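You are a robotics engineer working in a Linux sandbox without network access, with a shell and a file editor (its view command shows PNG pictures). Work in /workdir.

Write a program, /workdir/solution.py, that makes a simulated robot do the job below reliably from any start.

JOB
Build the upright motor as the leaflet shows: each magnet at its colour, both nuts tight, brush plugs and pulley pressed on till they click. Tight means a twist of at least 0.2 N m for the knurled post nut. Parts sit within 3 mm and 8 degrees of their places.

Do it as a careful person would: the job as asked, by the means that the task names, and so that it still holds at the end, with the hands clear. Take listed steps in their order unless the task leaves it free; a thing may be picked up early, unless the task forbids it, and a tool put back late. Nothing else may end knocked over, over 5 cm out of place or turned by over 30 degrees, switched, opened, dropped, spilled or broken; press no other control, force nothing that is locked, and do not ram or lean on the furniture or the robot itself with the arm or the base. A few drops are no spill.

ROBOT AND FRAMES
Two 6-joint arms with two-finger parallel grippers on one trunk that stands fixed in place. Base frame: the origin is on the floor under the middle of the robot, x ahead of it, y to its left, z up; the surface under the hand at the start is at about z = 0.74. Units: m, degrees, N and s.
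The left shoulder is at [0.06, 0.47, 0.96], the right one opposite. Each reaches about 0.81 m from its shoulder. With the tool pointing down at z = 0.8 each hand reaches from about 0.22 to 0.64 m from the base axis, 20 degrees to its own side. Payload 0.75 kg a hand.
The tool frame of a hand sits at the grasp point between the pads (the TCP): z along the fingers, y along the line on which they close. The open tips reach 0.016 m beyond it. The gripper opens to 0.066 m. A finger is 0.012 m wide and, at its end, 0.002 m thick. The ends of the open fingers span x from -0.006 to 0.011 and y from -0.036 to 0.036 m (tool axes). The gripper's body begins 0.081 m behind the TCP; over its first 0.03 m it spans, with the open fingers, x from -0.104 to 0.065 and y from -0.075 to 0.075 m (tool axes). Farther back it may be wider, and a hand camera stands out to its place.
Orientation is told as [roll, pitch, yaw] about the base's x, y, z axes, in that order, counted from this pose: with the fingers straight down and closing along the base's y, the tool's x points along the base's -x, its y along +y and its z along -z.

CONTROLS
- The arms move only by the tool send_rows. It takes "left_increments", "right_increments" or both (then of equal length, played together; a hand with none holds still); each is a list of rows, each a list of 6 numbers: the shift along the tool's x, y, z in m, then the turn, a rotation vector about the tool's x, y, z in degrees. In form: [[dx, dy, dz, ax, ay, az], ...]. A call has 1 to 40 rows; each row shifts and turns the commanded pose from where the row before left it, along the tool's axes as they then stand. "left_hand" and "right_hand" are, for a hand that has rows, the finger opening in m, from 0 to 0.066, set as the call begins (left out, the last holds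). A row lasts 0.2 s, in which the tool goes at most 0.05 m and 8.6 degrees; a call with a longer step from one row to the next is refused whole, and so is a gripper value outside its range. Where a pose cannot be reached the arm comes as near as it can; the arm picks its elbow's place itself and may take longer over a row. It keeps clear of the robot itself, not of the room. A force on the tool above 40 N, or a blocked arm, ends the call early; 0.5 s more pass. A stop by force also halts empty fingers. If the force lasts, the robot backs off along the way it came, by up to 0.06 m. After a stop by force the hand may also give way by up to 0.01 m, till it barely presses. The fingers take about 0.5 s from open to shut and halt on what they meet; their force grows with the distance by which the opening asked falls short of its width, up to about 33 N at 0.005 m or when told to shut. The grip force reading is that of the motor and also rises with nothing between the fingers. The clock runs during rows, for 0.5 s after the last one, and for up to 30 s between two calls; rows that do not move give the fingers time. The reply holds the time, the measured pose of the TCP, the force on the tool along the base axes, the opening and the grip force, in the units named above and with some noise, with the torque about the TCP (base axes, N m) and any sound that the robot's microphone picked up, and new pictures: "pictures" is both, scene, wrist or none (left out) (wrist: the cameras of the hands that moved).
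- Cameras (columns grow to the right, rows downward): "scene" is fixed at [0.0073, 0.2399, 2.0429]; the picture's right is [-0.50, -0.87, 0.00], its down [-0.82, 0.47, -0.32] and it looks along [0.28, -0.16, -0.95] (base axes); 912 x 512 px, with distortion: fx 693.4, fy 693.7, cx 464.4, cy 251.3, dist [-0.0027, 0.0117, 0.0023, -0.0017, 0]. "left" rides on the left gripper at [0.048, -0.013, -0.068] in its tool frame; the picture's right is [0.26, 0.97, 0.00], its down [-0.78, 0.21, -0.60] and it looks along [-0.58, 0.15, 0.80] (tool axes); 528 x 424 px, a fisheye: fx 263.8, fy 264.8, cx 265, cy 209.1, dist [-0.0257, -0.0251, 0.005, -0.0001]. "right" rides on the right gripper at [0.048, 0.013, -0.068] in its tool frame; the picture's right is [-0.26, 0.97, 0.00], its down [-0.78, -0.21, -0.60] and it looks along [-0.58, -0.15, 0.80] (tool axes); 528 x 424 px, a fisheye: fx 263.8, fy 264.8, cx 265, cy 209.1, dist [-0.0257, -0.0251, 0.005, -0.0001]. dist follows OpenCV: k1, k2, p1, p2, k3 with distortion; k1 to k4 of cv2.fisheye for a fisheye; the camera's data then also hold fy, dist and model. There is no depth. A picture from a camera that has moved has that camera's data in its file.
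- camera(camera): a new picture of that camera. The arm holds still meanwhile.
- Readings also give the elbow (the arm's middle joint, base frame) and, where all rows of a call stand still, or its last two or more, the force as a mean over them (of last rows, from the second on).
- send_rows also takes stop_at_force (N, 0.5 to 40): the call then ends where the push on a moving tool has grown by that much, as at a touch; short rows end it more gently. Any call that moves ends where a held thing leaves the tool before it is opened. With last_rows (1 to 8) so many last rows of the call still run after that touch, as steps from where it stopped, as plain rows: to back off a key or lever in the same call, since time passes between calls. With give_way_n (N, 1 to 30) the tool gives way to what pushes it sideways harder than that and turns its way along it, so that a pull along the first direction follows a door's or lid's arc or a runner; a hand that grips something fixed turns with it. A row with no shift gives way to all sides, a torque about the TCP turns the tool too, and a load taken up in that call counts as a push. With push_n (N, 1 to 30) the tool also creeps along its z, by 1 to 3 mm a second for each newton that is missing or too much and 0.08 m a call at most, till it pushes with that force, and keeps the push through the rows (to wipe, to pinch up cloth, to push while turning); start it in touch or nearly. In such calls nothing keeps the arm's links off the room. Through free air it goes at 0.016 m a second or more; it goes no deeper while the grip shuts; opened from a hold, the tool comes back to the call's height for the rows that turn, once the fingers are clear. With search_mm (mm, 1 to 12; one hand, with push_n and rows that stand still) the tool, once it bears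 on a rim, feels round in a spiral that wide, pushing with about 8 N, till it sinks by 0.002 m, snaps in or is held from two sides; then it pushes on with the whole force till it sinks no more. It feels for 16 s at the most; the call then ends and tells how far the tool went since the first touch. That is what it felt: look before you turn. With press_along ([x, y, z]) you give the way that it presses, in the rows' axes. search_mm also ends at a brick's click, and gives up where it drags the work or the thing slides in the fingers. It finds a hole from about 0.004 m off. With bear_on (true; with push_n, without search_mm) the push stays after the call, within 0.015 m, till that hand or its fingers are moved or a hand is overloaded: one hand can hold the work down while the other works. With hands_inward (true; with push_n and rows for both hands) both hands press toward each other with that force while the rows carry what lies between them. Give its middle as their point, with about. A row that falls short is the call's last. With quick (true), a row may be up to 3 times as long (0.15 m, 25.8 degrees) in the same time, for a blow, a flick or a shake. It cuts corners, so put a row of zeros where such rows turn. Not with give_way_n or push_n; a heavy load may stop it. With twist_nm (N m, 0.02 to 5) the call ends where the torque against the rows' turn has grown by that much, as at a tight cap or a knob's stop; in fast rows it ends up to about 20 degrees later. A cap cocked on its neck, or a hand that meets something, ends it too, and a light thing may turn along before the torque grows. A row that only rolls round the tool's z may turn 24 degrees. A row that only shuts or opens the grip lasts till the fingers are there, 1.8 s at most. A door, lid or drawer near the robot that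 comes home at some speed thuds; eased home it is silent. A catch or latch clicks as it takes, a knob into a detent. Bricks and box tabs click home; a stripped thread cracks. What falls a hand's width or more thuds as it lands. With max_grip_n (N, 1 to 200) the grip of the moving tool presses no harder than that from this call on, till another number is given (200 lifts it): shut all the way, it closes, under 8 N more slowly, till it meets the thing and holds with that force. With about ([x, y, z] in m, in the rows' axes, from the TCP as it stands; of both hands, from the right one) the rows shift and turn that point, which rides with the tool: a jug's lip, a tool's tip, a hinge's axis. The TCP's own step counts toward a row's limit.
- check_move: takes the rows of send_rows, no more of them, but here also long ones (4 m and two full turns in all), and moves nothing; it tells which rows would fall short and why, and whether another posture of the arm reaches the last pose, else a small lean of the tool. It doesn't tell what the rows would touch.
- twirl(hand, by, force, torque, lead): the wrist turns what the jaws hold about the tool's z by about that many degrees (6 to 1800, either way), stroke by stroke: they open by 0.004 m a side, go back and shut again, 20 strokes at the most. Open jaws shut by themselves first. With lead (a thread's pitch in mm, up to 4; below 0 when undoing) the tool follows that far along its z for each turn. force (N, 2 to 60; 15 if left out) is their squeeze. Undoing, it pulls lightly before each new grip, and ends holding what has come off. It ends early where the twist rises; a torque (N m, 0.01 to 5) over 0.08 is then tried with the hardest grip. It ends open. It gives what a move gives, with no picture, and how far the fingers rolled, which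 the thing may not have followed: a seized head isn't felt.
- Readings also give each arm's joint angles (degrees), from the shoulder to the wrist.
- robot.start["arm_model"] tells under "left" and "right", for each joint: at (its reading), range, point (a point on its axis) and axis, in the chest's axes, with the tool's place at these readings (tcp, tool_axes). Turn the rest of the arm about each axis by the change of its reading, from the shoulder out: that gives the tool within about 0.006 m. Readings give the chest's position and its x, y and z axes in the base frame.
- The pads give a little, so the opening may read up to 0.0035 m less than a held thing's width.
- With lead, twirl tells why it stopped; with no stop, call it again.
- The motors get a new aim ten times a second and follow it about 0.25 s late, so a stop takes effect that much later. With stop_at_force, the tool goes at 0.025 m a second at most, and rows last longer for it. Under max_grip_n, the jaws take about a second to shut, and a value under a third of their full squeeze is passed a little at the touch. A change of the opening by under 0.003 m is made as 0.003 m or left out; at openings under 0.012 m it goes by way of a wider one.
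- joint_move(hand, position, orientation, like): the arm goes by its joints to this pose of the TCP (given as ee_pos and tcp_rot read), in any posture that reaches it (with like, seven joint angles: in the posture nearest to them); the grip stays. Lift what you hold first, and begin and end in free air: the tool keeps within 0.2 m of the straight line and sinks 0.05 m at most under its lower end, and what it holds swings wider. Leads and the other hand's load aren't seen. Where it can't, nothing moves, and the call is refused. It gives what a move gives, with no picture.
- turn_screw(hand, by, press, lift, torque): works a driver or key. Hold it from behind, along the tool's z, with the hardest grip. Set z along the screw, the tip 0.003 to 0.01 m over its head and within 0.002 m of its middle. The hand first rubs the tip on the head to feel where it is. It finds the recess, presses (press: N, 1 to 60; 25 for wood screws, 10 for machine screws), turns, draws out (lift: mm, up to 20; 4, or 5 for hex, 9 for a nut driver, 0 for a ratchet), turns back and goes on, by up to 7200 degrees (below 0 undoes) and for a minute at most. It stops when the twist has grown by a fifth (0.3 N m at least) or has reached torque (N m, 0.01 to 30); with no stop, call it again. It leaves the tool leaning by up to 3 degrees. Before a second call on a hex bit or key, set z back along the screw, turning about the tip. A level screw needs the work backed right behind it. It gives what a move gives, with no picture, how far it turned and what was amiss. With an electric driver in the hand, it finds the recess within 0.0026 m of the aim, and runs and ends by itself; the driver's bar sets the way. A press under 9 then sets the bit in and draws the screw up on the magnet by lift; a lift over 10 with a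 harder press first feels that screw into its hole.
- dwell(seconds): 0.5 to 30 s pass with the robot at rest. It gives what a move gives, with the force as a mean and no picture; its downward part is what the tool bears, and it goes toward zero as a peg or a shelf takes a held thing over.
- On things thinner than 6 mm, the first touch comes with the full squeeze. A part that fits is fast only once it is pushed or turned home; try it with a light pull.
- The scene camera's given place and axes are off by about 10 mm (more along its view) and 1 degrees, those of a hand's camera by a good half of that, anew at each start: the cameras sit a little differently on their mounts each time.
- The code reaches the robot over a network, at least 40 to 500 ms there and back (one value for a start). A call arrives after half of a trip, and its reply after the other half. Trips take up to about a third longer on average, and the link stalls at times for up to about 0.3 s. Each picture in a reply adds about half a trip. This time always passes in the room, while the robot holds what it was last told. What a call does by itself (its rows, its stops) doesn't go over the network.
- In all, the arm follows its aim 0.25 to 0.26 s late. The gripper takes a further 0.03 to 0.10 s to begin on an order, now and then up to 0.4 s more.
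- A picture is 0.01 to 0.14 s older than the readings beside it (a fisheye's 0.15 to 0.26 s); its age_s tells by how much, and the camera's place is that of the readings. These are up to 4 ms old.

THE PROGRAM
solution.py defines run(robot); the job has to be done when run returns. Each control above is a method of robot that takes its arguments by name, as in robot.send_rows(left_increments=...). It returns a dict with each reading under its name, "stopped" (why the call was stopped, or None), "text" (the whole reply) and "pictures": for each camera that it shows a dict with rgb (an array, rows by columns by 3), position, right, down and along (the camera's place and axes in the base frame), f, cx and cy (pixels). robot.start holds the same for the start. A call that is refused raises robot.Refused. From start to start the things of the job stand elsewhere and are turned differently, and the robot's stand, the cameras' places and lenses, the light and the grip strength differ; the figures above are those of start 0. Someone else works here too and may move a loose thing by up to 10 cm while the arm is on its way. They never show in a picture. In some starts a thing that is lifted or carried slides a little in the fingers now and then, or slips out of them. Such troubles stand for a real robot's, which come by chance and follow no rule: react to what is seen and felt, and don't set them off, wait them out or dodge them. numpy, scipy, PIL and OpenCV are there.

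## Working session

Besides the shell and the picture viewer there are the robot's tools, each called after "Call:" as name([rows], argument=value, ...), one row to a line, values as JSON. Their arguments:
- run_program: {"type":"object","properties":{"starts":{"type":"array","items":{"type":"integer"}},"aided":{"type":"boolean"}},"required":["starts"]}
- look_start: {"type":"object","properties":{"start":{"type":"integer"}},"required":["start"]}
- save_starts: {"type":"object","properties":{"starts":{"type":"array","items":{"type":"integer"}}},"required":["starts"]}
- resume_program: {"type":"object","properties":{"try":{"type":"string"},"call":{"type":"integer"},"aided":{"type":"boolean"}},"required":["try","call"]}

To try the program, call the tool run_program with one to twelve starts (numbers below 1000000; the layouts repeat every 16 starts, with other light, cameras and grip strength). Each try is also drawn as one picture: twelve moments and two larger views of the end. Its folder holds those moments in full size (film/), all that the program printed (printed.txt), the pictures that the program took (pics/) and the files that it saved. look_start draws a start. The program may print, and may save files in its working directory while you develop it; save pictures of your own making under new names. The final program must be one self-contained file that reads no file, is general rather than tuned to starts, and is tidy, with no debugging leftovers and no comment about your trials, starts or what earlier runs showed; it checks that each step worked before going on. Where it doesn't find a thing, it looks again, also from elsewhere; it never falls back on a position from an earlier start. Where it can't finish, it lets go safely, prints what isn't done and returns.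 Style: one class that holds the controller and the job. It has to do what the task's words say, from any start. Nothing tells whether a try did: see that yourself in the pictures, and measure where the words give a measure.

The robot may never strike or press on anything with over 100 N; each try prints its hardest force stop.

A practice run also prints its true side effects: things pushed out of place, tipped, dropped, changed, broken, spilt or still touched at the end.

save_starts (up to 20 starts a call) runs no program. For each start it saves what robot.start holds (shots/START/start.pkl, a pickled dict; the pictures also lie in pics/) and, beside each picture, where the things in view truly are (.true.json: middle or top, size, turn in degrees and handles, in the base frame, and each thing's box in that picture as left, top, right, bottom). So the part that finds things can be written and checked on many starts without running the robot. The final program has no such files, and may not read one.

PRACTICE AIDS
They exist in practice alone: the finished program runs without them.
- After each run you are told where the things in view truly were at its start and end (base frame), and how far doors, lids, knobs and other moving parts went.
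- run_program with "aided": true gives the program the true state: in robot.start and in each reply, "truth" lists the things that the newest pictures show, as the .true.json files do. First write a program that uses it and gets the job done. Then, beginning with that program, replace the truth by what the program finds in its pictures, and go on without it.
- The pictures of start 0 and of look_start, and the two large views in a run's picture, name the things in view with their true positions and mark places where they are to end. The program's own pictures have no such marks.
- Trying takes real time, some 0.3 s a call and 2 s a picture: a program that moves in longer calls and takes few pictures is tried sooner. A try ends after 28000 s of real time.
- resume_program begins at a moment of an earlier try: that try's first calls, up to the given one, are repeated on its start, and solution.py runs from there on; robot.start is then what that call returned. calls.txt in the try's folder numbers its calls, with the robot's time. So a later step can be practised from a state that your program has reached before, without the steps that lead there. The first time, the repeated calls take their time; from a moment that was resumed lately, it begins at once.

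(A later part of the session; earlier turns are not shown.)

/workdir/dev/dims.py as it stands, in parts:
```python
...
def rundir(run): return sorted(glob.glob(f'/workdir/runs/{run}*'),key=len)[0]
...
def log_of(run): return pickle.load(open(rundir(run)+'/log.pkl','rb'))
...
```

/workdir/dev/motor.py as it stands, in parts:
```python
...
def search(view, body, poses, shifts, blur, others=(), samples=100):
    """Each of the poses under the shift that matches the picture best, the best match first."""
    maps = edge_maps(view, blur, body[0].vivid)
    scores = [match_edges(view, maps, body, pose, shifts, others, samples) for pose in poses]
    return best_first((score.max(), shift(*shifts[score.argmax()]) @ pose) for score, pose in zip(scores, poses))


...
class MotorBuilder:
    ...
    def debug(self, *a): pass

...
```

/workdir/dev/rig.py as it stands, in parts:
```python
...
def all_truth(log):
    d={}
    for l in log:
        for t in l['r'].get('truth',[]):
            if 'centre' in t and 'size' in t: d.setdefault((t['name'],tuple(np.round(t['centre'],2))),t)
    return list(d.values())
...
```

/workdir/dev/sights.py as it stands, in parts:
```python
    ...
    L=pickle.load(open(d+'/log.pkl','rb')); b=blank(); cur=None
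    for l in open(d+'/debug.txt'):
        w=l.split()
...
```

Call:
run_program(starts=[144,145,146,147,148,149], aided=true)

```text
start 144: the program ran to its end; ended at 2723 s after 694 calls; force stops 0; side effects: none; picture: runs/044_start144/film.png
truly, at the start (base frame, m): steel yoke ring middle [0.431, 0.235, 0.756], turned 164.0 degrees; red magnet middle [0.285, 0.132, 0.759], turned 174.0 degrees; blue magnet middle [0.29, 0.217, 0.759], turned -110.0 degrees; copper armature middle [0.4, -0.154, 0.789], turned 65.0 degrees; white thrust collar middle [0.383, -0.1, 0.744], turned -161.0 degrees; brown bearing bridge middle [0.582, 0.254, 0.744], turned -86.0 degrees; knurled post nut middle [0.24, -0.024, 0.746], turned -50.0 degrees; knurled post nut middle [0.289, -0.122, 0.746], turned 43.0 degrees; black brush plug middle [0.552, 0.074, 0.746], turned 16.0 degrees; black brush plug middle [0.405, -0.055, 0.746], turned 123.0 degrees; yellow drive pulley middle [0.454, -0.106, 0.746], turned -49.0 degrees; blue mailer right inner wall middle [0.377, 0.386, 0.741], turned to 0.0 degrees (shut 90.0, open 0.0); blue mailer right back ear middle [0.469, 0.463, 0.741], turned to 0.0 degrees (shut 90.0, open 0.0); blue mailer right wall top middle [0.377, 0.42, 0.741], turned to 0.0 degrees (shut 90.0, open 0.0); blue mailer right lid wing middle [0.562, 0.475, 0.741], turned to 0.0 degrees (shut 90.0, open 0.0); blue mailer right outer wall middle [0.377, 0.455, 0.741], turned to 0.0 degrees (shut 90.0, open 0.0)
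truly, at the end (base frame, m): steel yoke ring middle [0.4, 0.061, 0.77], turned 134.0 degrees; red magnet middle [0.4, 0.08, 0.777], turned 90.0 degrees; blue magnet middle [0.401, 0.041, 0.777], turned -88.0 degrees; copper armature middle [0.402, 0.075, 0.816], turned 43.0 degrees; white thrust collar middle [0.383, -0.1, 0.744], turned -161.0 degrees; brown bearing bridge middle [0.582, 0.254, 0.744], turned -86.0 degrees; knurled post nut middle [0.24, -0.024, 0.746], turned -50.0 degrees; knurled post nut middle [0.289, -0.122, 0.746], turned 43.0 degrees; black brush plug middle [0.552, 0.074, 0.746], turned 16.0 degrees; black brush plug middle [0.405, -0.055, 0.746], turned 123.0 degrees; yellow drive pulley middle [0.454, -0.106, 0.746], turned -49.0 degrees; blue mailer right front ear middle [0.285, 0.463, 0.741], turned to -0.0 degrees (shut 90.0, open 0.0); blue mailer right outer wall middle [0.377, 0.455, 0.741], turned to 0.0 degrees (shut 90.0, open 0.0); blue mailer right wall top middle [0.377, 0.42, 0.741], turned to 0.0 degrees (shut 90.0, open 0.0); blue mailer right inner wall middle [0.377, 0.386, 0.741], turned to 0.0 degrees (shut 90.0, open 0.0); blue mailer front wall middle [0.284, 0.595, 0.741], turned to 0.0 degrees (shut 90.0, open 0.0)
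truly, parts that move: blue mailer right inner wall turns from 90 (shut) to 0 (open) degrees: 0 at the start, 0 to 0 on the way, 0 at the end; blue mailer right back ear turns from 90 (shut) to 0 (open) degrees: 0 at the start, 0 to 0 on the way, 0 at the end; blue mailer right wall top turns from 90 (shut) to 0 (open) degrees: 0 at the start, 0 to 0 on the way, 0 at the end; blue mailer right lid wing turns from 90 (shut) to 0 (open) degrees: 0 at the start, 0 to 0 on the way, 0 at the end; blue mailer right outer wall turns from 90 (shut) to 0 (open) degrees: 0 at the start, 0 to 0 on the way, 0 at the end; blue mailer right front ear turns from 90 (shut) to 0 (open) degrees: -0 at the start, -0 to -0 on the way, -0 at the end; blue mailer front wall turns from 90 (shut) to 0 (open) degrees: 0 at the start, 0 to 0 on the way, 0 at the end
ring: the ring was dropped on purpose
red magnet: the red magnet was dropped on purpose
red magnet: the red magnet is nowhere to be seen
red magnet: the red magnet is nowhere to be seen
blue magnet: the blue magnet was dropped on purpose
blue magnet: no arm can take the blue magnet to its place
blue magnet: the blue magnet is nowhere to be seen
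armature: the armature was dropped on purpose
armature: the armature is nowhere to be seen
armature: the armature is nowhere to be seen
armature: the armature is nowhere to be seen
armature: the armature is nowhere to be seen
armature: the motor foot is not seen in one place from all sides
armature FAILED
time 2723.1 calls 695

start 145: the program ran to its end; ended at 1317 s after 349 calls; force stops 0; side effects: none; picture: runs/044_start145/film.png
truly, at the start (base frame, m): steel yoke ring middle [0.58, 0.232, 0.756], turned 121.0 degrees; red magnet middle [0.427, 0.123, 0.759], turned -6.0 degrees; blue magnet middle [0.359, 0.124, 0.759], turned -163.0 degrees; copper armature middle [0.626, 0.103, 0.789], turned 138.0 degrees; white thrust collar middle [0.402, -0.092, 0.744], turned 176.0 degrees; brown bearing bridge middle [0.342, 0.006, 0.744], turned -86.0 degrees; knurled post nut middle [0.345, -0.098, 0.746], turned 29.0 degrees; knurled post nut middle [0.385, -0.148, 0.746], turned -160.0 degrees; black brush plug middle [0.605, -0.185, 0.746], turned -48.0 degrees; black brush plug middle [0.459, -0.092, 0.746], turned 155.0 degrees; yellow drive pulley middle [0.556, -0.091, 0.746], turned -134.0 degrees; motor foot middle [0.5, 0.01, 0.786], turned -90.0 degrees; drilled parts block middle [0.635, -0.09, 0.751], turned -90.0 degrees; blue mailer right inner wall middle [0.477, 0.336, 0.741], turned to 0.0 degrees (shut 90.0, open 0.0); blue mailer right wall top middle [0.477, 0.37, 0.741], turned to 0.0 degrees (shut 90.0, open 0.0); blue mailer right front ear middle [0.385, 0.413, 0.741], turned to -0.0 degrees (shut 90.0, open 0.0)
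truly, at the end (base frame, m): steel yoke ring middle [0.499, 0.01, 0.77], turned 91.0 degrees; red magnet middle [0.492, 0.024, 0.78], turned 117.0 degrees; blue magnet middle [0.359, 0.124, 0.759], turned -163.0 degrees; copper armature middle [0.626, 0.103, 0.789], turned 138.0 degrees; white thrust collar middle [0.402, -0.092, 0.744], turned 176.0 degrees; brown bearing bridge middle [0.342, 0.006, 0.744], turned -86.0 degrees; knurled post nut middle [0.345, -0.098, 0.746], turned 29.0 degrees; knurled post nut middle [0.385, -0.148, 0.746], turned -160.0 degrees; black brush plug middle [0.605, -0.185, 0.746], turned -48.0 degrees; black brush plug middle [0.459, -0.092, 0.746], turned 155.0 degrees; yellow drive pulley middle [0.556, -0.091, 0.746], turned -134.0 degrees; blue mailer right front ear middle [0.385, 0.413, 0.741], turned to -0.0 degrees (shut 90.0, open 0.0); blue mailer front wall middle [0.384, 0.545, 0.741], turned to 0.0 degrees (shut 90.0, open 0.0); blue mailer right outer wall middle [0.477, 0.405, 0.741], turned to 0.0 degrees (shut 90.0, open 0.0); blue mailer right wall top middle [0.477, 0.37, 0.741], turned to 0.0 degrees (shut 90.0, open 0.0); blue mailer right inner wall middle [0.477, 0.336, 0.741], turned to 0.0 degrees (shut 90.0, open 0.0)
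truly, parts that move: blue mailer right inner wall turns from 90 (shut) to 0 (open) degrees: 0 at the start, 0 to 0 on the way, 0 at the end; blue mailer right wall top turns from 90 (shut) to 0 (open) degrees: 0 at the start, 0 to 0 on the way, 0 at the end; blue mailer right front ear turns from 90 (shut) to 0 (open) degrees: -0 at the start, -0 to -0 on the way, -0 at the end; blue mailer front wall turns from 90 (shut) to 0 (open) degrees: 0 at the start, 0 to 0 on the way, 0 at the end; blue mailer right outer wall turns from 90 (shut) to 0 (open) degrees: 0 at the start, 0 to 0 on the way, 0 at the end; blue mailer right back ear turns from 90 (shut) to 0 (open) degrees: 0 at the start, 0 to 0 on the way, 0 at the end; blue mailer right lid wing turns from 90 (shut) to 0 (open) degrees: 0 at the start, 0 to 0 on the way, 0 at the end
red magnet: the red magnet was dropped on purpose
red magnet: the red magnet is nowhere to be seen
red magnet: the red magnet is nowhere to be seen
red magnet: no arm can take the red magnet to its place
red magnet: the red magnet is nowhere to be seen
red magnet: the red magnet is nowhere to be seen
red magnet FAILED
time 1316.5 calls 350

start 146: the program ran to its end; ended at 1695 s after 438 calls; force stops 0; side effects: none; picture: runs/044_start146/film.png
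truly, at the start (base frame, m): steel yoke ring middle [0.55, 0.205, 0.756], turned -104.0 degrees; red magnet middle [0.357, 0.3, 0.759], turned 123.0 degrees; blue magnet middle [0.364, 0.117, 0.759], turned -16.0 degrees; copper armature middle [0.424, -0.112, 0.789], turned -26.0 degrees; white thrust collar middle [0.36, 0.066, 0.744], turned -133.0 degrees; brown bearing bridge middle [0.466, 0.306, 0.744], turned -100.0 degrees; knurled post nut middle [0.305, -0.003, 0.746], turned 36.0 degrees; knurled post nut middle [0.435, -0.026, 0.746], turned 57.0 degrees; black brush plug middle [0.555, 0.101, 0.746], turned 16.0 degrees; black brush plug middle [0.551, -0.062, 0.746], turned 14.0 degrees; yellow drive pulley middle [0.489, -0.112, 0.746], turned 71.0 degrees; blue mailer right inner wall middle [0.427, 0.436, 0.741], turned to 0.0 degrees (shut 90.0, open 0.0); blue mailer right wall top middle [0.427, 0.47, 0.741], turned to 0.0 degrees (shut 90.0, open 0.0); blue mailer right outer wall middle [0.427, 0.505, 0.741], turned to 0.0 degrees (shut 90.0, open 0.0); blue mailer right back ear middle [0.519, 0.513, 0.741], turned to 0.0 degrees (shut 90.0, open 0.0); motor foot middle [0.45, 0.11, 0.786], turned -90.0 degrees
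truly, at the end (base frame, m): steel yoke ring middle [0.449, 0.11, 0.77], turned -130.0 degrees; red magnet middle [0.449, 0.129, 0.777], turned 89.0 degrees; blue magnet middle [0.449, 0.091, 0.777], turned -89.0 degrees; copper armature middle [0.453, 0.096, 0.815], turned -68.0 degrees; white thrust collar middle [0.36, 0.066, 0.744], turned -133.0 degrees; brown bearing bridge middle [0.466, 0.306, 0.744], turned -100.0 degrees; knurled post nut middle [0.305, -0.003, 0.746], turned 36.0 degrees; knurled post nut middle [0.435, -0.026, 0.746], turned 57.0 degrees; black brush plug middle [0.555, 0.101, 0.746], turned 16.0 degrees; black brush plug middle [0.551, -0.062, 0.746], turned 14.0 degrees; yellow drive pulley middle [0.513, -0.056, 0.746], turned 69.0 degrees; blue mailer right front ear middle [0.335, 0.513, 0.741], turned to -0.0 degrees (shut 90.0, open 0.0); blue mailer right inner wall middle [0.427, 0.436, 0.741], turned to 0.0 degrees (shut 90.0, open 0.0); blue mailer right wall top middle [0.427, 0.47, 0.741], turned to 0.0 degrees (shut 90.0, open 0.0); blue mailer right outer wall middle [0.427, 0.505, 0.741], turned to 0.0 degrees (shut 90.0, open 0.0); blue mailer right back ear middle [0.519, 0.513, 0.741], turned to 0.0 degrees (shut 90.0, open 0.0)
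truly, parts that move: blue mailer right inner wall turns from 90 (shut) to 0 (open) degrees: 0 at the start, 0 to 0 on the way, 0 at the end; blue mailer right wall top turns from 90 (shut) to 0 (open) degrees: 0 at the start, 0 to 0 on the way, 0 at the end; blue mailer right outer wall turns from 90 (shut) to 0 (open) degrees: 0 at the start, 0 to 0 on the way, 0 at the end; blue mailer right back ear turns from 90 (shut) to 0 (open) degrees: 0 at the start, 0 to 0 on the way, 0 at the end; blue mailer right front ear turns from 90 (shut) to 0 (open) degrees: -0 at the start, -0 to -0 on the way, -0 at the end; blue mailer front wall turns from 90 (shut) to 0 (open) degrees: 0 at the start, 0 to 0 on the way, 0 at the end; blue mailer right lid wing turns from 90 (shut) to 0 (open) degrees: 0 at the start, 0 to 0 on the way, 0 at the end
armature: the armature was dropped on purpose
armature: the armature is nowhere to be seen
armature: the armature is nowhere to be seen
armature: the armature is nowhere to be seen
armature: the armature is nowhere to be seen
armature: the armature is nowhere to be seen
armature FAILED
time 1694.6 calls 439

start 147: the program ran to its end; ended at 1036 s after 307 calls; force stops 0; side effects: e2 collar on the floor; picture: runs/044_start147/film.png
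truly, at the start (base frame, m): steel yoke ring middle [0.33, 0.095, 0.756], turned 106.0 degrees; red magnet middle [0.369, 0.251, 0.759], turned -68.0 degrees; blue magnet middle [0.432, 0.161, 0.759], turned -71.0 degrees; copper armature middle [0.427, 0.267, 0.789], turned -91.0 degrees; white thrust collar middle [0.32, 0.011, 0.744], turned -51.0 degrees; brown bearing bridge middle [0.568, 0.235, 0.744], turned -121.0 degrees; knurled post nut middle [0.388, -0.074, 0.746], turned 125.0 degrees; knurled post nut middle [0.337, -0.056, 0.746], turned -14.0 degrees; black brush plug middle [0.512, -0.05, 0.746], turned 151.0 degrees; black brush plug middle [0.47, -0.067, 0.746], turned -77.0 degrees; yellow drive pulley middle [0.339, -0.154, 0.746], turned -6.0 degrees; motor foot middle [0.45, 0.06, 0.786], turned -90.0 degrees; blue mailer right inner wall middle [0.427, 0.386, 0.741], turned to 0.0 degrees (shut 90.0, open 0.0); blue mailer right wall top middle [0.427, 0.42, 0.741], turned to 0.0 degrees (shut 90.0, open 0.0); drilled parts block middle [0.552, -0.028, 0.751], turned -82.0 degrees; blue mailer right outer wall middle [0.427, 0.455, 0.741], turned to 0.0 degrees (shut 90.0, open 0.0)
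truly, at the end (base frame, m): steel yoke ring middle [0.449, 0.06, 0.77], turned 106.0 degrees; red magnet middle [0.45, 0.079, 0.776], turned 88.0 degrees; blue magnet middle [0.45, 0.041, 0.776], turned -88.0 degrees; copper armature middle [0.45, 0.06, 0.804], turned -137.0 degrees; brown bearing bridge middle [0.568, 0.235, 0.744], turned -121.0 degrees; knurled post nut middle [0.388, -0.074, 0.746], turned 125.0 degrees; knurled post nut middle [0.337, -0.056, 0.746], turned -14.0 degrees; black brush plug middle [0.512, -0.05, 0.746], turned 151.0 degrees; black brush plug middle [0.47, -0.067, 0.746], turned -77.0 degrees; yellow drive pulley middle [0.339, -0.154, 0.746], turned -6.0 degrees; blue mailer right front ear middle [0.335, 0.463, 0.741], turned to -0.0 degrees (shut 90.0, open 0.0); blue mailer right wall top middle [0.427, 0.42, 0.741], turned to 0.0 degrees (shut 90.0, open 0.0); blue mailer right inner wall middle [0.427, 0.386, 0.741], turned to 0.0 degrees (shut 90.0, open 0.0); blue mailer right outer wall middle [0.427, 0.455, 0.741], turned to 0.0 degrees (shut 90.0, open 0.0); blue mailer front wall middle [0.334, 0.595, 0.741], turned to 0.0 degrees (shut 90.0, open 0.0); blue mailer middle [0.427, 0.595, 0.741], turned -90.0 degrees
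truly, parts that move: blue mailer right inner wall turns from 90 (shut) to 0 (open) degrees: 0 at the start, 0 to 0 on the way, 0 at the end; blue mailer right wall top turns from 90 (shut) to 0 (open) degrees: 0 at the start, 0 to 0 on the way, 0 at the end; blue mailer right outer wall turns from 90 (shut) to 0 (open) degrees: 0 at the start, 0 to 0 on the way, 0 at the end; blue mailer right front ear turns from 90 (shut) to 0 (open) degrees: -0 at the start, -0 to -0 on the way, -0 at the end; blue mailer front wall turns from 90 (shut) to 0 (open) degrees: 0 at the start, 0 to 0 on the way, 0 at the end; blue mailer right back ear turns from 90 (shut) to 0 (open) degrees: 0 at the start, 0 to 0 on the way, 0 at the end; blue mailer right lid wing turns from 90 (shut) to 0 (open) degrees: 0 at the start, 0 to 0 on the way, 0 at the end
collar: the collar was dropped on purpose
collar: the collar is not where it was
collar: the collar is not where it was
collar: the collar is not where it was
collar: the collar is not where it was
collar: the collar is not where it was
collar FAILED
time 1035.7 calls 308

start 148: the program ran to its end; ended at 3255 s after 1028 calls; force stops 0; side effects: none; picture: runs/044_start148/film.png
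truly, at the start (base frame, m): steel yoke ring middle [0.342, 0.388, 0.756], turned 135.0 degrees; red magnet middle [0.299, 0.183, 0.759], turned -119.0 degrees; blue magnet middle [0.353, 0.193, 0.759], turned -15.0 degrees; copper armature middle [0.557, 0.293, 0.789], turned 120.0 degrees; white thrust collar middle [0.563, 0.118, 0.744], turned 3.0 degrees; brown bearing bridge middle [0.448, 0.234, 0.744], turned -172.0 degrees; knurled post nut middle [0.303, 0.067, 0.746], turned 91.0 degrees; knurled post nut middle [0.381, -0.017, 0.746], turned 111.0 degrees; black brush plug middle [0.512, -0.035, 0.746], turned -60.0 degrees; black brush plug middle [0.529, 0.071, 0.746], turned 76.0 degrees; yellow drive pulley middle [0.391, -0.082, 0.746], turned 170.0 degrees; motor foot middle [0.45, 0.11, 0.786], turned -90.0 degrees; drilled parts block middle [0.585, 0.01, 0.751], turned -90.0 degrees; blue mailer right inner wall middle [0.427, 0.436, 0.741], turned to 0.0 degrees (shut 90.0, open 0.0); blue mailer right wall top middle [0.427, 0.47, 0.741], turned to 0.0 degrees (shut 90.0, open 0.0); blue mailer right front ear middle [0.335, 0.513, 0.741], turned to -0.0 degrees (shut 90.0, open 0.0)
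truly, at the end (base frame, m): steel yoke ring middle [0.447, 0.111, 0.77], turned 90.0 degrees; red magnet middle [0.447, 0.129, 0.776], turned 89.0 degrees; blue magnet middle [0.447, 0.092, 0.776], turned -89.0 degrees; copper armature middle [0.448, 0.111, 0.804], turned 40.0 degrees; brown bearing bridge middle [0.448, 0.111, 0.819], turned -91.0 degrees; knurled post nut middle [0.447, 0.065, 0.829], turned -7.0 degrees; knurled post nut middle [0.448, 0.157, 0.829], turned -92.0 degrees; black brush plug middle [0.444, 0.1, 0.838], turned 103.0 degrees; black brush plug middle [0.448, 0.125, 0.822], turned -84.0 degrees; yellow drive pulley middle [0.391, -0.082, 0.746], turned 170.0 degrees; blue mailer right front ear middle [0.335, 0.513, 0.741], turned to -0.0 degrees (shut 90.0, open 0.0); blue mailer right inner wall middle [0.427, 0.436, 0.741], turned to 0.0 degrees (shut 90.0, open 0.0); blue mailer right wall top middle [0.427, 0.47, 0.741], turned to 0.0 degrees (shut 90.0, open 0.0); blue mailer right outer wall middle [0.427, 0.505, 0.741], turned to 0.0 degrees (shut 90.0, open 0.0); blue mailer front wall middle [0.334, 0.645, 0.741], turned to 0.0 degrees (shut 90.0, open 0.0); blue mailer right back ear middle [0.519, 0.513, 0.741], turned to 0.0 degrees (shut 90.0, open 0.0)
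truly, parts that move: blue mailer right inner wall turns from 90 (shut) to 0 (open) degrees: 0 at the start, 0 to 0 on the way, 0 at the end; blue mailer right wall top turns from 90 (shut) to 0 (open) degrees: 0 at the start, 0 to 0 on the way, 0 at the end; blue mailer right front ear turns from 90 (shut) to 0 (open) degrees: -0 at the start, -0 to -0 on the way, -0 at the end; blue mailer right outer wall turns from 90 (shut) to 0 (open) degrees: 0 at the start, 0 to 0 on the way, 0 at the end; blue mailer front wall turns from 90 (shut) to 0 (open) degrees: 0 at the start, 0 to 0 on the way, 0 at the end; blue mailer right back ear turns from 90 (shut) to 0 (open) degrees: 0 at the start, 0 to 0 on the way, 0 at the end; blue mailer right lid wing turns from 90 (shut) to 0 (open) degrees: 0 at the start, 0 to 0 on the way, 0 at the end
collar: the collar is not where it was
left nut: the left nut was dropped on purpose
right nut: the right nut was dropped on purpose
right nut: the right nut is not where it was
left plug: the left plug was dropped on purpose
right plug: the right plug was dropped on purpose
right plug: the right plug is nowhere to be seen
right plug: the right plug is nowhere to be seen
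right plug: the right plug is nowhere to be seen
right plug: the right plug is nowhere to be seen
right plug: the right plug is nowhere to be seen
right plug FAILED
time 3254.5 calls 1029

start 149: the program ran to its end; ended at 1910 s after 672 calls; force stops 0; side effects: none; picture: runs/044_start149/film.png
truly, at the start (base frame, m): steel yoke ring middle [0.315, 0.086, 0.756], turned -136.0 degrees; red magnet middle [0.4, 0.181, 0.759], turned 157.0 degrees; blue magnet middle [0.31, 0.249, 0.759], turned 80.0 degrees; copper armature middle [0.52, 0.176, 0.789], turned -31.0 degrees; white thrust collar middle [0.394, -0.099, 0.744], turned 106.0 degrees; brown bearing bridge middle [0.489, 0.278, 0.744], turned -129.0 degrees; knurled post nut middle [0.31, -0.062, 0.746], turned 48.0 degrees; knurled post nut middle [0.493, -0.061, 0.746], turned -22.0 degrees; black brush plug middle [0.466, -0.117, 0.746], turned -9.0 degrees; black brush plug middle [0.515, -0.149, 0.746], turned -168.0 degrees; yellow drive pulley middle [0.404, -0.147, 0.746], turned -28.0 degrees; motor foot middle [0.45, 0.06, 0.786], turned -90.0 degrees; blue mailer right inner wall middle [0.427, 0.386, 0.741], turned to 0.0 degrees (shut 90.0, open 0.0); blue mailer right wall top middle [0.427, 0.42, 0.741], turned to 0.0 degrees (shut 90.0, open 0.0); drilled parts block middle [0.585, -0.04, 0.751], turned -90.0 degrees; blue mailer right outer wall middle [0.427, 0.455, 0.741], turned to 0.0 degrees (shut 90.0, open 0.0)
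truly, at the end (base frame, m): steel yoke ring middle [0.444, 0.059, 0.77], turned -138.0 degrees; red magnet middle [0.444, 0.079, 0.776], turned 90.0 degrees; blue magnet middle [0.444, 0.04, 0.776], turned -92.0 degrees; copper armature middle [0.444, 0.059, 0.804], turned -93.0 degrees; brown bearing bridge middle [0.445, 0.058, 0.819], turned 86.0 degrees; knurled post nut middle [0.448, 0.104, 0.829], turned 67.0 degrees; knurled post nut middle [0.441, 0.013, 0.829], turned -31.0 degrees; black brush plug middle [0.444, 0.044, 0.822], turned -107.0 degrees; black brush plug middle [0.446, 0.073, 0.822], turned -15.0 degrees; yellow drive pulley middle [0.444, 0.059, 0.846], turned -127.0 degrees; blue mailer right front ear middle [0.335, 0.463, 0.741], turned to -0.0 degrees (shut 90.0, open 0.0); blue mailer right wall top middle [0.427, 0.42, 0.741], turned to 0.0 degrees (shut 90.0, open 0.0); blue mailer right inner wall middle [0.427, 0.386, 0.741], turned to 0.0 degrees (shut 90.0, open 0.0); blue mailer right outer wall middle [0.427, 0.455, 0.741], turned to 0.0 degrees (shut 90.0, open 0.0); blue mailer front wall middle [0.334, 0.595, 0.741], turned to 0.0 degrees (shut 90.0, open 0.0); blue mailer middle [0.427, 0.595, 0.741], turned -90.0 degrees
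truly, parts that move: blue mailer right inner wall turns from 90 (shut) to 0 (open) degrees: 0 at the start, 0 to 0 on the way, 0 at the end; blue mailer right wall top turns from 90 (shut) to 0 (open) degrees: 0 at the start, 0 to 0 on the way, 0 at the end; blue mailer right outer wall turns from 90 (shut) to 0 (open) degrees: 0 at the start, 0 to 0 on the way, 0 at the end; blue mailer right front ear turns from 90 (shut) to 0 (open) degrees: -0 at the start, -0 to -0 on the way, -0 at the end; blue mailer front wall turns from 90 (shut) to 0 (open) degrees: 0 at the start, 0 to 0 on the way, 0 at the end; blue mailer right back ear turns from 90 (shut) to 0 (open) degrees: 0 at the start, 0 to 0 on the way, 0 at the end; blue mailer right lid wing turns from 90 (shut) to 0 (open) degrees: 0 at the start, 0 to 0 on the way, 0 at the end
left plug: the left plug was dropped on purpose
right plug: the right plug was dropped on purpose
right plug: the right plug is not where it was
right plug: the right plug is not where it was
right plug: the right plug is not where it was
pulley: the pulley was dropped on purpose
time 1909.5 calls 673
```

```bash
cd /workdir; cat > dev/dropped.py <<'E'
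from dims import *
import re
for run in sys.argv[1:]:
    L=log_of(run); print('==',run); cur=None
    for l in open(rundir(run)+'/debug.txt'):
        w=l.split(); n=int(w[0])
        if w[1]=='DROP':
            cur=re.match(r'\d+ DROP ([a-z ]+) \[',l).group(1); key=cur.replace('left ','').replace('right ','')
            T=[[t for t in L[i]['r'].get('truth',[]) if key in t['name'] and 'centre' in t and 'size' in t] for i in range(n+3,min(n+12,len(L)))]
            foot=[t for t in all_truth(L[:n+12]) if 'foot' in t['name']][-1]; c=np.array(foot['centre'])*1e3; c[2]=740
            print(l.strip()[:60],'->',[((np.array(t['centre'])*1e3-c).round().astype(int).tolist(),t['yaw'],t.get('tilt')) for t in max(T[::-1],key=len)])
        elif cur and (w[1] in('perched','MISHAP') and 'purpose' not in l or w[1]=='DONE' or w[1]=='spotted' and cur in l and float(re.search(cur+r' (\S+)',l).group(1))>.4 or w[1]=='route' or w[1]=='rest' and float(w[3])<.6): print('   ',l.strip()[:110 if w[1]!='DONE' else 30])
        if w[1]=='DONE': cur=None
E
./py dev/dropped.py 044_start144 044_start145 044_start146 044_start147 044_start148 044_start149; grep -h "eased\|heard" runs/044_start14[89]/debug.txt
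```

```text
== 044_start144
62 DROP ring [-1.01 -1.11  9.59] -> [([-3, 4, 35], 135.0, 9), ([182, 194, 4], -86.0, 0)]
    83 perched sup 0.82 n 715 ring 0.69 [-3.29  3.6  34.81] 9.74
    83 DONE ring t=277 [('steel yo
104 DROP red magnet [1.28 0.31 4.59] -> [([-3, 21, 36], 91.0, 0)]
    125 perched sup 0.76 n 245 red magnet 0.41 [-3.01 20.53 36.51] 1.71
    170 MISHAP the red magnet is nowhere to be seen
    180 perched sup 0.75 n 258 red magnet 0.45 [-3.6  19.11 36.68] 2.79
    225 MISHAP the red magnet is nowhere to be seen
    235 perched sup 0.81 n 243 red magnet 0.51 [-2.94 20.58 36.42] 1.28
    235 DONE red magnet t=913 [('r
257 DROP blue magnet [-1.65  1.51 13.92] -> [([-3, -15, 40], -105.0, 27)]
    268 spotted sup 0.59 n 146 blue magnet 0.48 [-28.85   8.5    5.24] 90.0
    268 MISHAP no arm can take the blue magnet to its place
    315 MISHAP the blue magnet is nowhere to be seen
    325 perched sup 0.82 n 341 blue magnet 0.53 [ -3.13 -15.31  40.68] 27.29
    325 route blue magnet [('r', 4.9), ('r', 2.1), ('l', 0.1), ('l', 1.8)] 22.16 10.0 36.8
    345 route blue magnet [('l', 0.0), ('l', 2.5)] 5.0 8.0 36.8
    379 DONE blue magnet t=1431 [(
397 DROP armature [ 1.11 -1.43 14.33] -> [([2, 15, 76], 43.0, 39)]
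    419 perched sup 0.35 n 854 armature 0.33 [-2.79 -1.45 61.69] 5.34
    464 MISHAP the armature is nowhere to be seen
    474 perched sup 0.35 n 805 armature 0.3 [-31.89  32.71  27.79] 104.19
    519 MISHAP the armature is nowhere to be seen
    529 perched sup 0.33 n 909 armature 0.31 [-2.6  -0.75 66.92] 5.06
    578 MISHAP the armature is nowhere to be seen
    588 perched sup 0.37 n 833 armature 0.3 [-37.37  32.36  28.82] 101.15
    637 MISHAP the armature is nowhere to be seen
    647 perched sup 0.36 n 972 armature 0.35 [ 2.38 14.05 74.11] 69.76
    693 MISHAP the motor foot is not seen in one place from all sides
== 044_start145
112 DROP red magnet [-2.56  0.35 22.15] -> [([-8, 14, 40], 117.0, 28)]
    134 perched sup 0.51 n 333 red magnet 0.45 [-17.46  16.37  37.17] 7.8
    180 MISHAP the red magnet is nowhere to be seen
    190 perched sup 0.51 n 327 red magnet 0.46 [-17.22  16.62  36.89] 6.87
    236 MISHAP the red magnet is nowhere to be seen
    246 perched sup 0.52 n 331 red magnet 0.48 [-16.99  16.94  36.74] 6.88
    246 MISHAP no arm can take the red magnet to its place
    292 MISHAP the red magnet is nowhere to be seen
    302 perched sup 0.52 n 315 red magnet 0.47 [-17.4   16.33  36.55] 6.86
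    348 MISHAP the red magnet is nowhere to be seen
== 044_start146
151 DROP armature [-0.93 -0.09 12.35] -> [([3, -14, 75], -68.0, 40)]
    172 perched sup 0.38 n 905 armature 0.37 [  3.81 -13.36  72.97] 74.29
    217 MISHAP the armature is nowhere to be seen
    227 perched sup 0.40 n 687 armature 0.36 [-36.35  25.37  28.39] 101.06
    272 MISHAP the armature is nowhere to be seen
    282 perched sup 0.43 n 733 armature 0.37 [-42.24  26.14  29.75] 97.49
    327 MISHAP the armature is nowhere to be seen
    337 perched sup 0.35 n 812 armature 0.33 [-2.78 -1.46 62.17] 3.74
    382 MISHAP the armature is nowhere to be seen
    392 perched sup 0.42 n 709 armature 0.37 [-40.37  32.19  29.42] 91.47
    437 MISHAP the armature is nowhere to be seen
== 044_start147
176 DROP collar [-2.82  1.22 16.93] -> [([-505, 498, -733], -97.0, 90)]
    198 perched sup 0.78 n 230 collar 0.63 [-39.01  -4.95  23.24] 97.52
    198 route collar [('l', 7.2), ('l', 3.8)] 57.52 40.02 15
    203 rest sup 0.33 n 79 collar [-1.79 -0.39 -9.83  9.61  0.14 -1.27]
    203 MISHAP the collar is not where it was
    224 perched sup 0.76 n 231 collar 0.63 [-39.54  -5.99  24.31] 98.21
    224 route collar [('l', 7.1), ('l', 3.8)] 58.31 40.01 15
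    229 rest sup 0.31 n 86 collar [ -1.23  -4.31 -11.06   3.35   0.23  -0.48]
    229 MISHAP the collar is not where it was
    249 perched sup 0.79 n 203 collar 0.62 [-38.42  -5.9   24.71] 103.84
    249 route collar [('l', 6.3), ('l', 4.7)] 58.89 45.02 15
    254 rest sup 0.33 n 93 collar [-2.03 -4.49 -9.31  0.98  0.05 -0.24]
    254 MISHAP the collar is not where it was
    274 perched sup 0.79 n 229 collar 0.64 [-39.14  -3.89  26.33] 76.3
    274 route collar [('l', 6.4), ('l', 3.8)] 63.72 40.02 15
    279 rest sup 0.26 n 105 collar [-1.65 -5.8  -5.88  3.18 -0.1  -0.78]
    279 MISHAP the collar is not where it was
    300 perched sup 0.76 n 231 collar 0.63 [-39.39  -5.82  24.25] 98.21
    300 route collar [('l', 7.1), ('l', 3.8)] 58.32 40.02 15
    305 rest sup 0.34 n 86 collar [ -1.28  -4.47 -10.9    2.66   0.18  -0.39]
    305 MISHAP the collar is not where it was
== 044_start148
303 DROP left nut [ 0.34 -1.46 19.25] -> [([-147, -43, 6], 91.0, 0), ([-22, 101, 6], -86.0, 0)]
    314 spotted sup 0.82 n 399 left nut 0.8 [-22.42 100.82   6.55] 0.0
    314 route left nut [('l', 0.4), ('l', 0.0)] 0.0 0.0 24.2
    398 DONE left nut t=1062 [('kn
416 DROP right nut [ 1.01  0.26 23.77] -> [([-8, -34, 91], 107.0, 17), ([-2, 47, 89], -91.0, 0)]
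    437 perched sup 0.61 n 334 right nut 0.55 [-41.32   0.48  24.14] 80.54
    437 route right nut [('l', 1.7), ('l', 0.0), ('r', 2.4), ('r', 4.9)] 9.69 0.0 24.2
    442 rest sup 0.51 n 133 right nut [-0.78 10.7  -1.99  1.44  0.05 -0.24]
    442 MISHAP the right nut is not where it was
    461 perched sup 0.80 n 427 right nut 0.77 [ -8.16 -35.06  91.29] 17.91
    461 route right nut [('l', 0.4), ('l', 1.2)] 8.33 10.0 24.2
    561 DONE right nut t=1584 [('k
587 DROP left plug [-3.31 -4.97 16.48] -> [([62, -145, 6], -60.0, 90), ([-150, -94, 7], -68.0, 90), ([140, -562, 6], -90.0, 90)]
    609 perched sup 0.58 n 270 left plug 0.32 [-41.21 -11.99  19.55] 112.24
    654 spotted sup 0.85 n 307 left plug 0.81 [-146.54  -96.34    6.23] 90.0
    654 route left plug [('l', 2.8), ('l', 8.3)] 40.0 50.0 13
    696 DONE left plug t=2020 [('b
739 DROP right plug [-0.61 -1.85 24.98] -> [([-6, -10, 98], 103.0, 0), ([-2, 15, 82], -84.0, 0), ([140, -562, 6], -90.0, 90)]
    760 perched sup 0.60 n 271 right plug 0.34 [-38.69  -9.91  15.17] 92.04
    806 spotted sup 0.51 n 155 right plug 0.46 [-202.46  141.65    6.35] 90.0
    806 MISHAP the right plug is nowhere to be seen
    816 perched sup 0.43 n 330 right plug 0.33 [  0.21 -13.01  94.03] 3.6
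    861 MISHAP the right plug is nowhere to be seen
    871 perched sup 0.43 n 332 right plug 0.33 [  0.56 -13.09  94.1 ] 2.8
    916 MISHAP the right plug is nowhere to be seen
    926 perched sup 0.63 n 228 right plug 0.37 [-38.68  -9.83  14.69] 87.5
    972 MISHAP the right plug is nowhere to be seen
    982 perched sup 0.63 n 257 right plug 0.37 [-38.99  -9.85  15.15] 88.23
    1027 MISHAP the right plug is nowhere to be seen
== 044_start149
456 DROP left plug [ 3.01 -0.16  7.87] -> [([21, -176, 6], -9.0, 90), ([1, 14, 83], -15.0, 0), ([145, -561, 6], -90.0, 90)]
    478 perched sup 0.78 n 288 left plug 0.7 [ 0.9  14.15 83.22] 2.97
    494 DONE left plug t=1364 [('b
516 DROP right plug [ 1.81 -0.85  7.37] -> [([133, 8, 15], -66.0, 180), ([1, 14, 82], -15.0, 0), ([145, -561, 6], -90.0, 90)]
    528 spotted sup 0.58 n 167 right plug 0.55 [140.37  12.95   6.48] 90.0
    528 route right plug [('l', 1.2), ('l', 7.6)] 30.0 59.99 13
    530 rest sup 0.52 n 125 right plug [-0.73  5.06  0.37 11.16 -0.   -0.  ]
    530 MISHAP the right plug is not where it was
    539 spotted sup 0.69 n 61 right plug 0.53 [122.42 -45.44   6.44] 90.0
    539 route right plug [('r', 10.1), ('r', 2.0), ('l', 2.5), ('l', 4.0)] 42.58 40.0 13
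    543 rest sup 0.00 n 0 right plug [-1.42  4.94 -8.88  2.88  0.83  0.  ]
    543 MISHAP the right plug is not where it was
    552 spotted sup 0.68 n 184 right plug 0.58 [137.11  23.08   6.43] 90.0
    552 route right plug [('l', 6.7), ('l', 0.2), ('l', 2.8), ('l', 4.0)] 24.0 0.0 13
    557 rest sup 0.26 n 118 right plug [-0.98 -1.23 -0.28 -0.89  0.4   0.  ]
    557 MISHAP the right plug is not where it was
    566 spotted sup 0.66 n 220 right plug 0.62 [132.07  16.74  15.28] 180.0
    566 route right plug [('l', 3.7), ('l', 2.0), ('l', 3.0), ('l', 4.0)] 50.0 40.0 13
    583 route right plug [('l', 3.0), ('l', 4.0)] 40.0 49.99 13
    609 DONE right plug t=1691 [('
629 DROP pulley [ 1.92  1.53 18.27] -> [([-1, 0, 107], -127.0, 0)]
    651 perched sup 0.71 n 534 pulley 0.66 [ -0.26   0.35 107.95] 2.24
    670 DONE pulley t=1899 [('yell
304 heard thud
681 eased [ 0.73 13.2  87.79] [-4.9, 3.3, 14.3]
692 heard snap
693 eased [ 0.43 15.8  97.49] [-4.2, 3.7, 11.4]
490 heard snap
491 eased [ 1.42 15.12 97.69] [-0.6, 1.5, 9.8]
605 heard snap
606 eased [  0.29 -14.57  86.91] [-6.2, 7.0, 11.4]
666 heard snap
667 eased [ -0.49   1.15 113.34] [-3.5, 1.5, 7.2]
```

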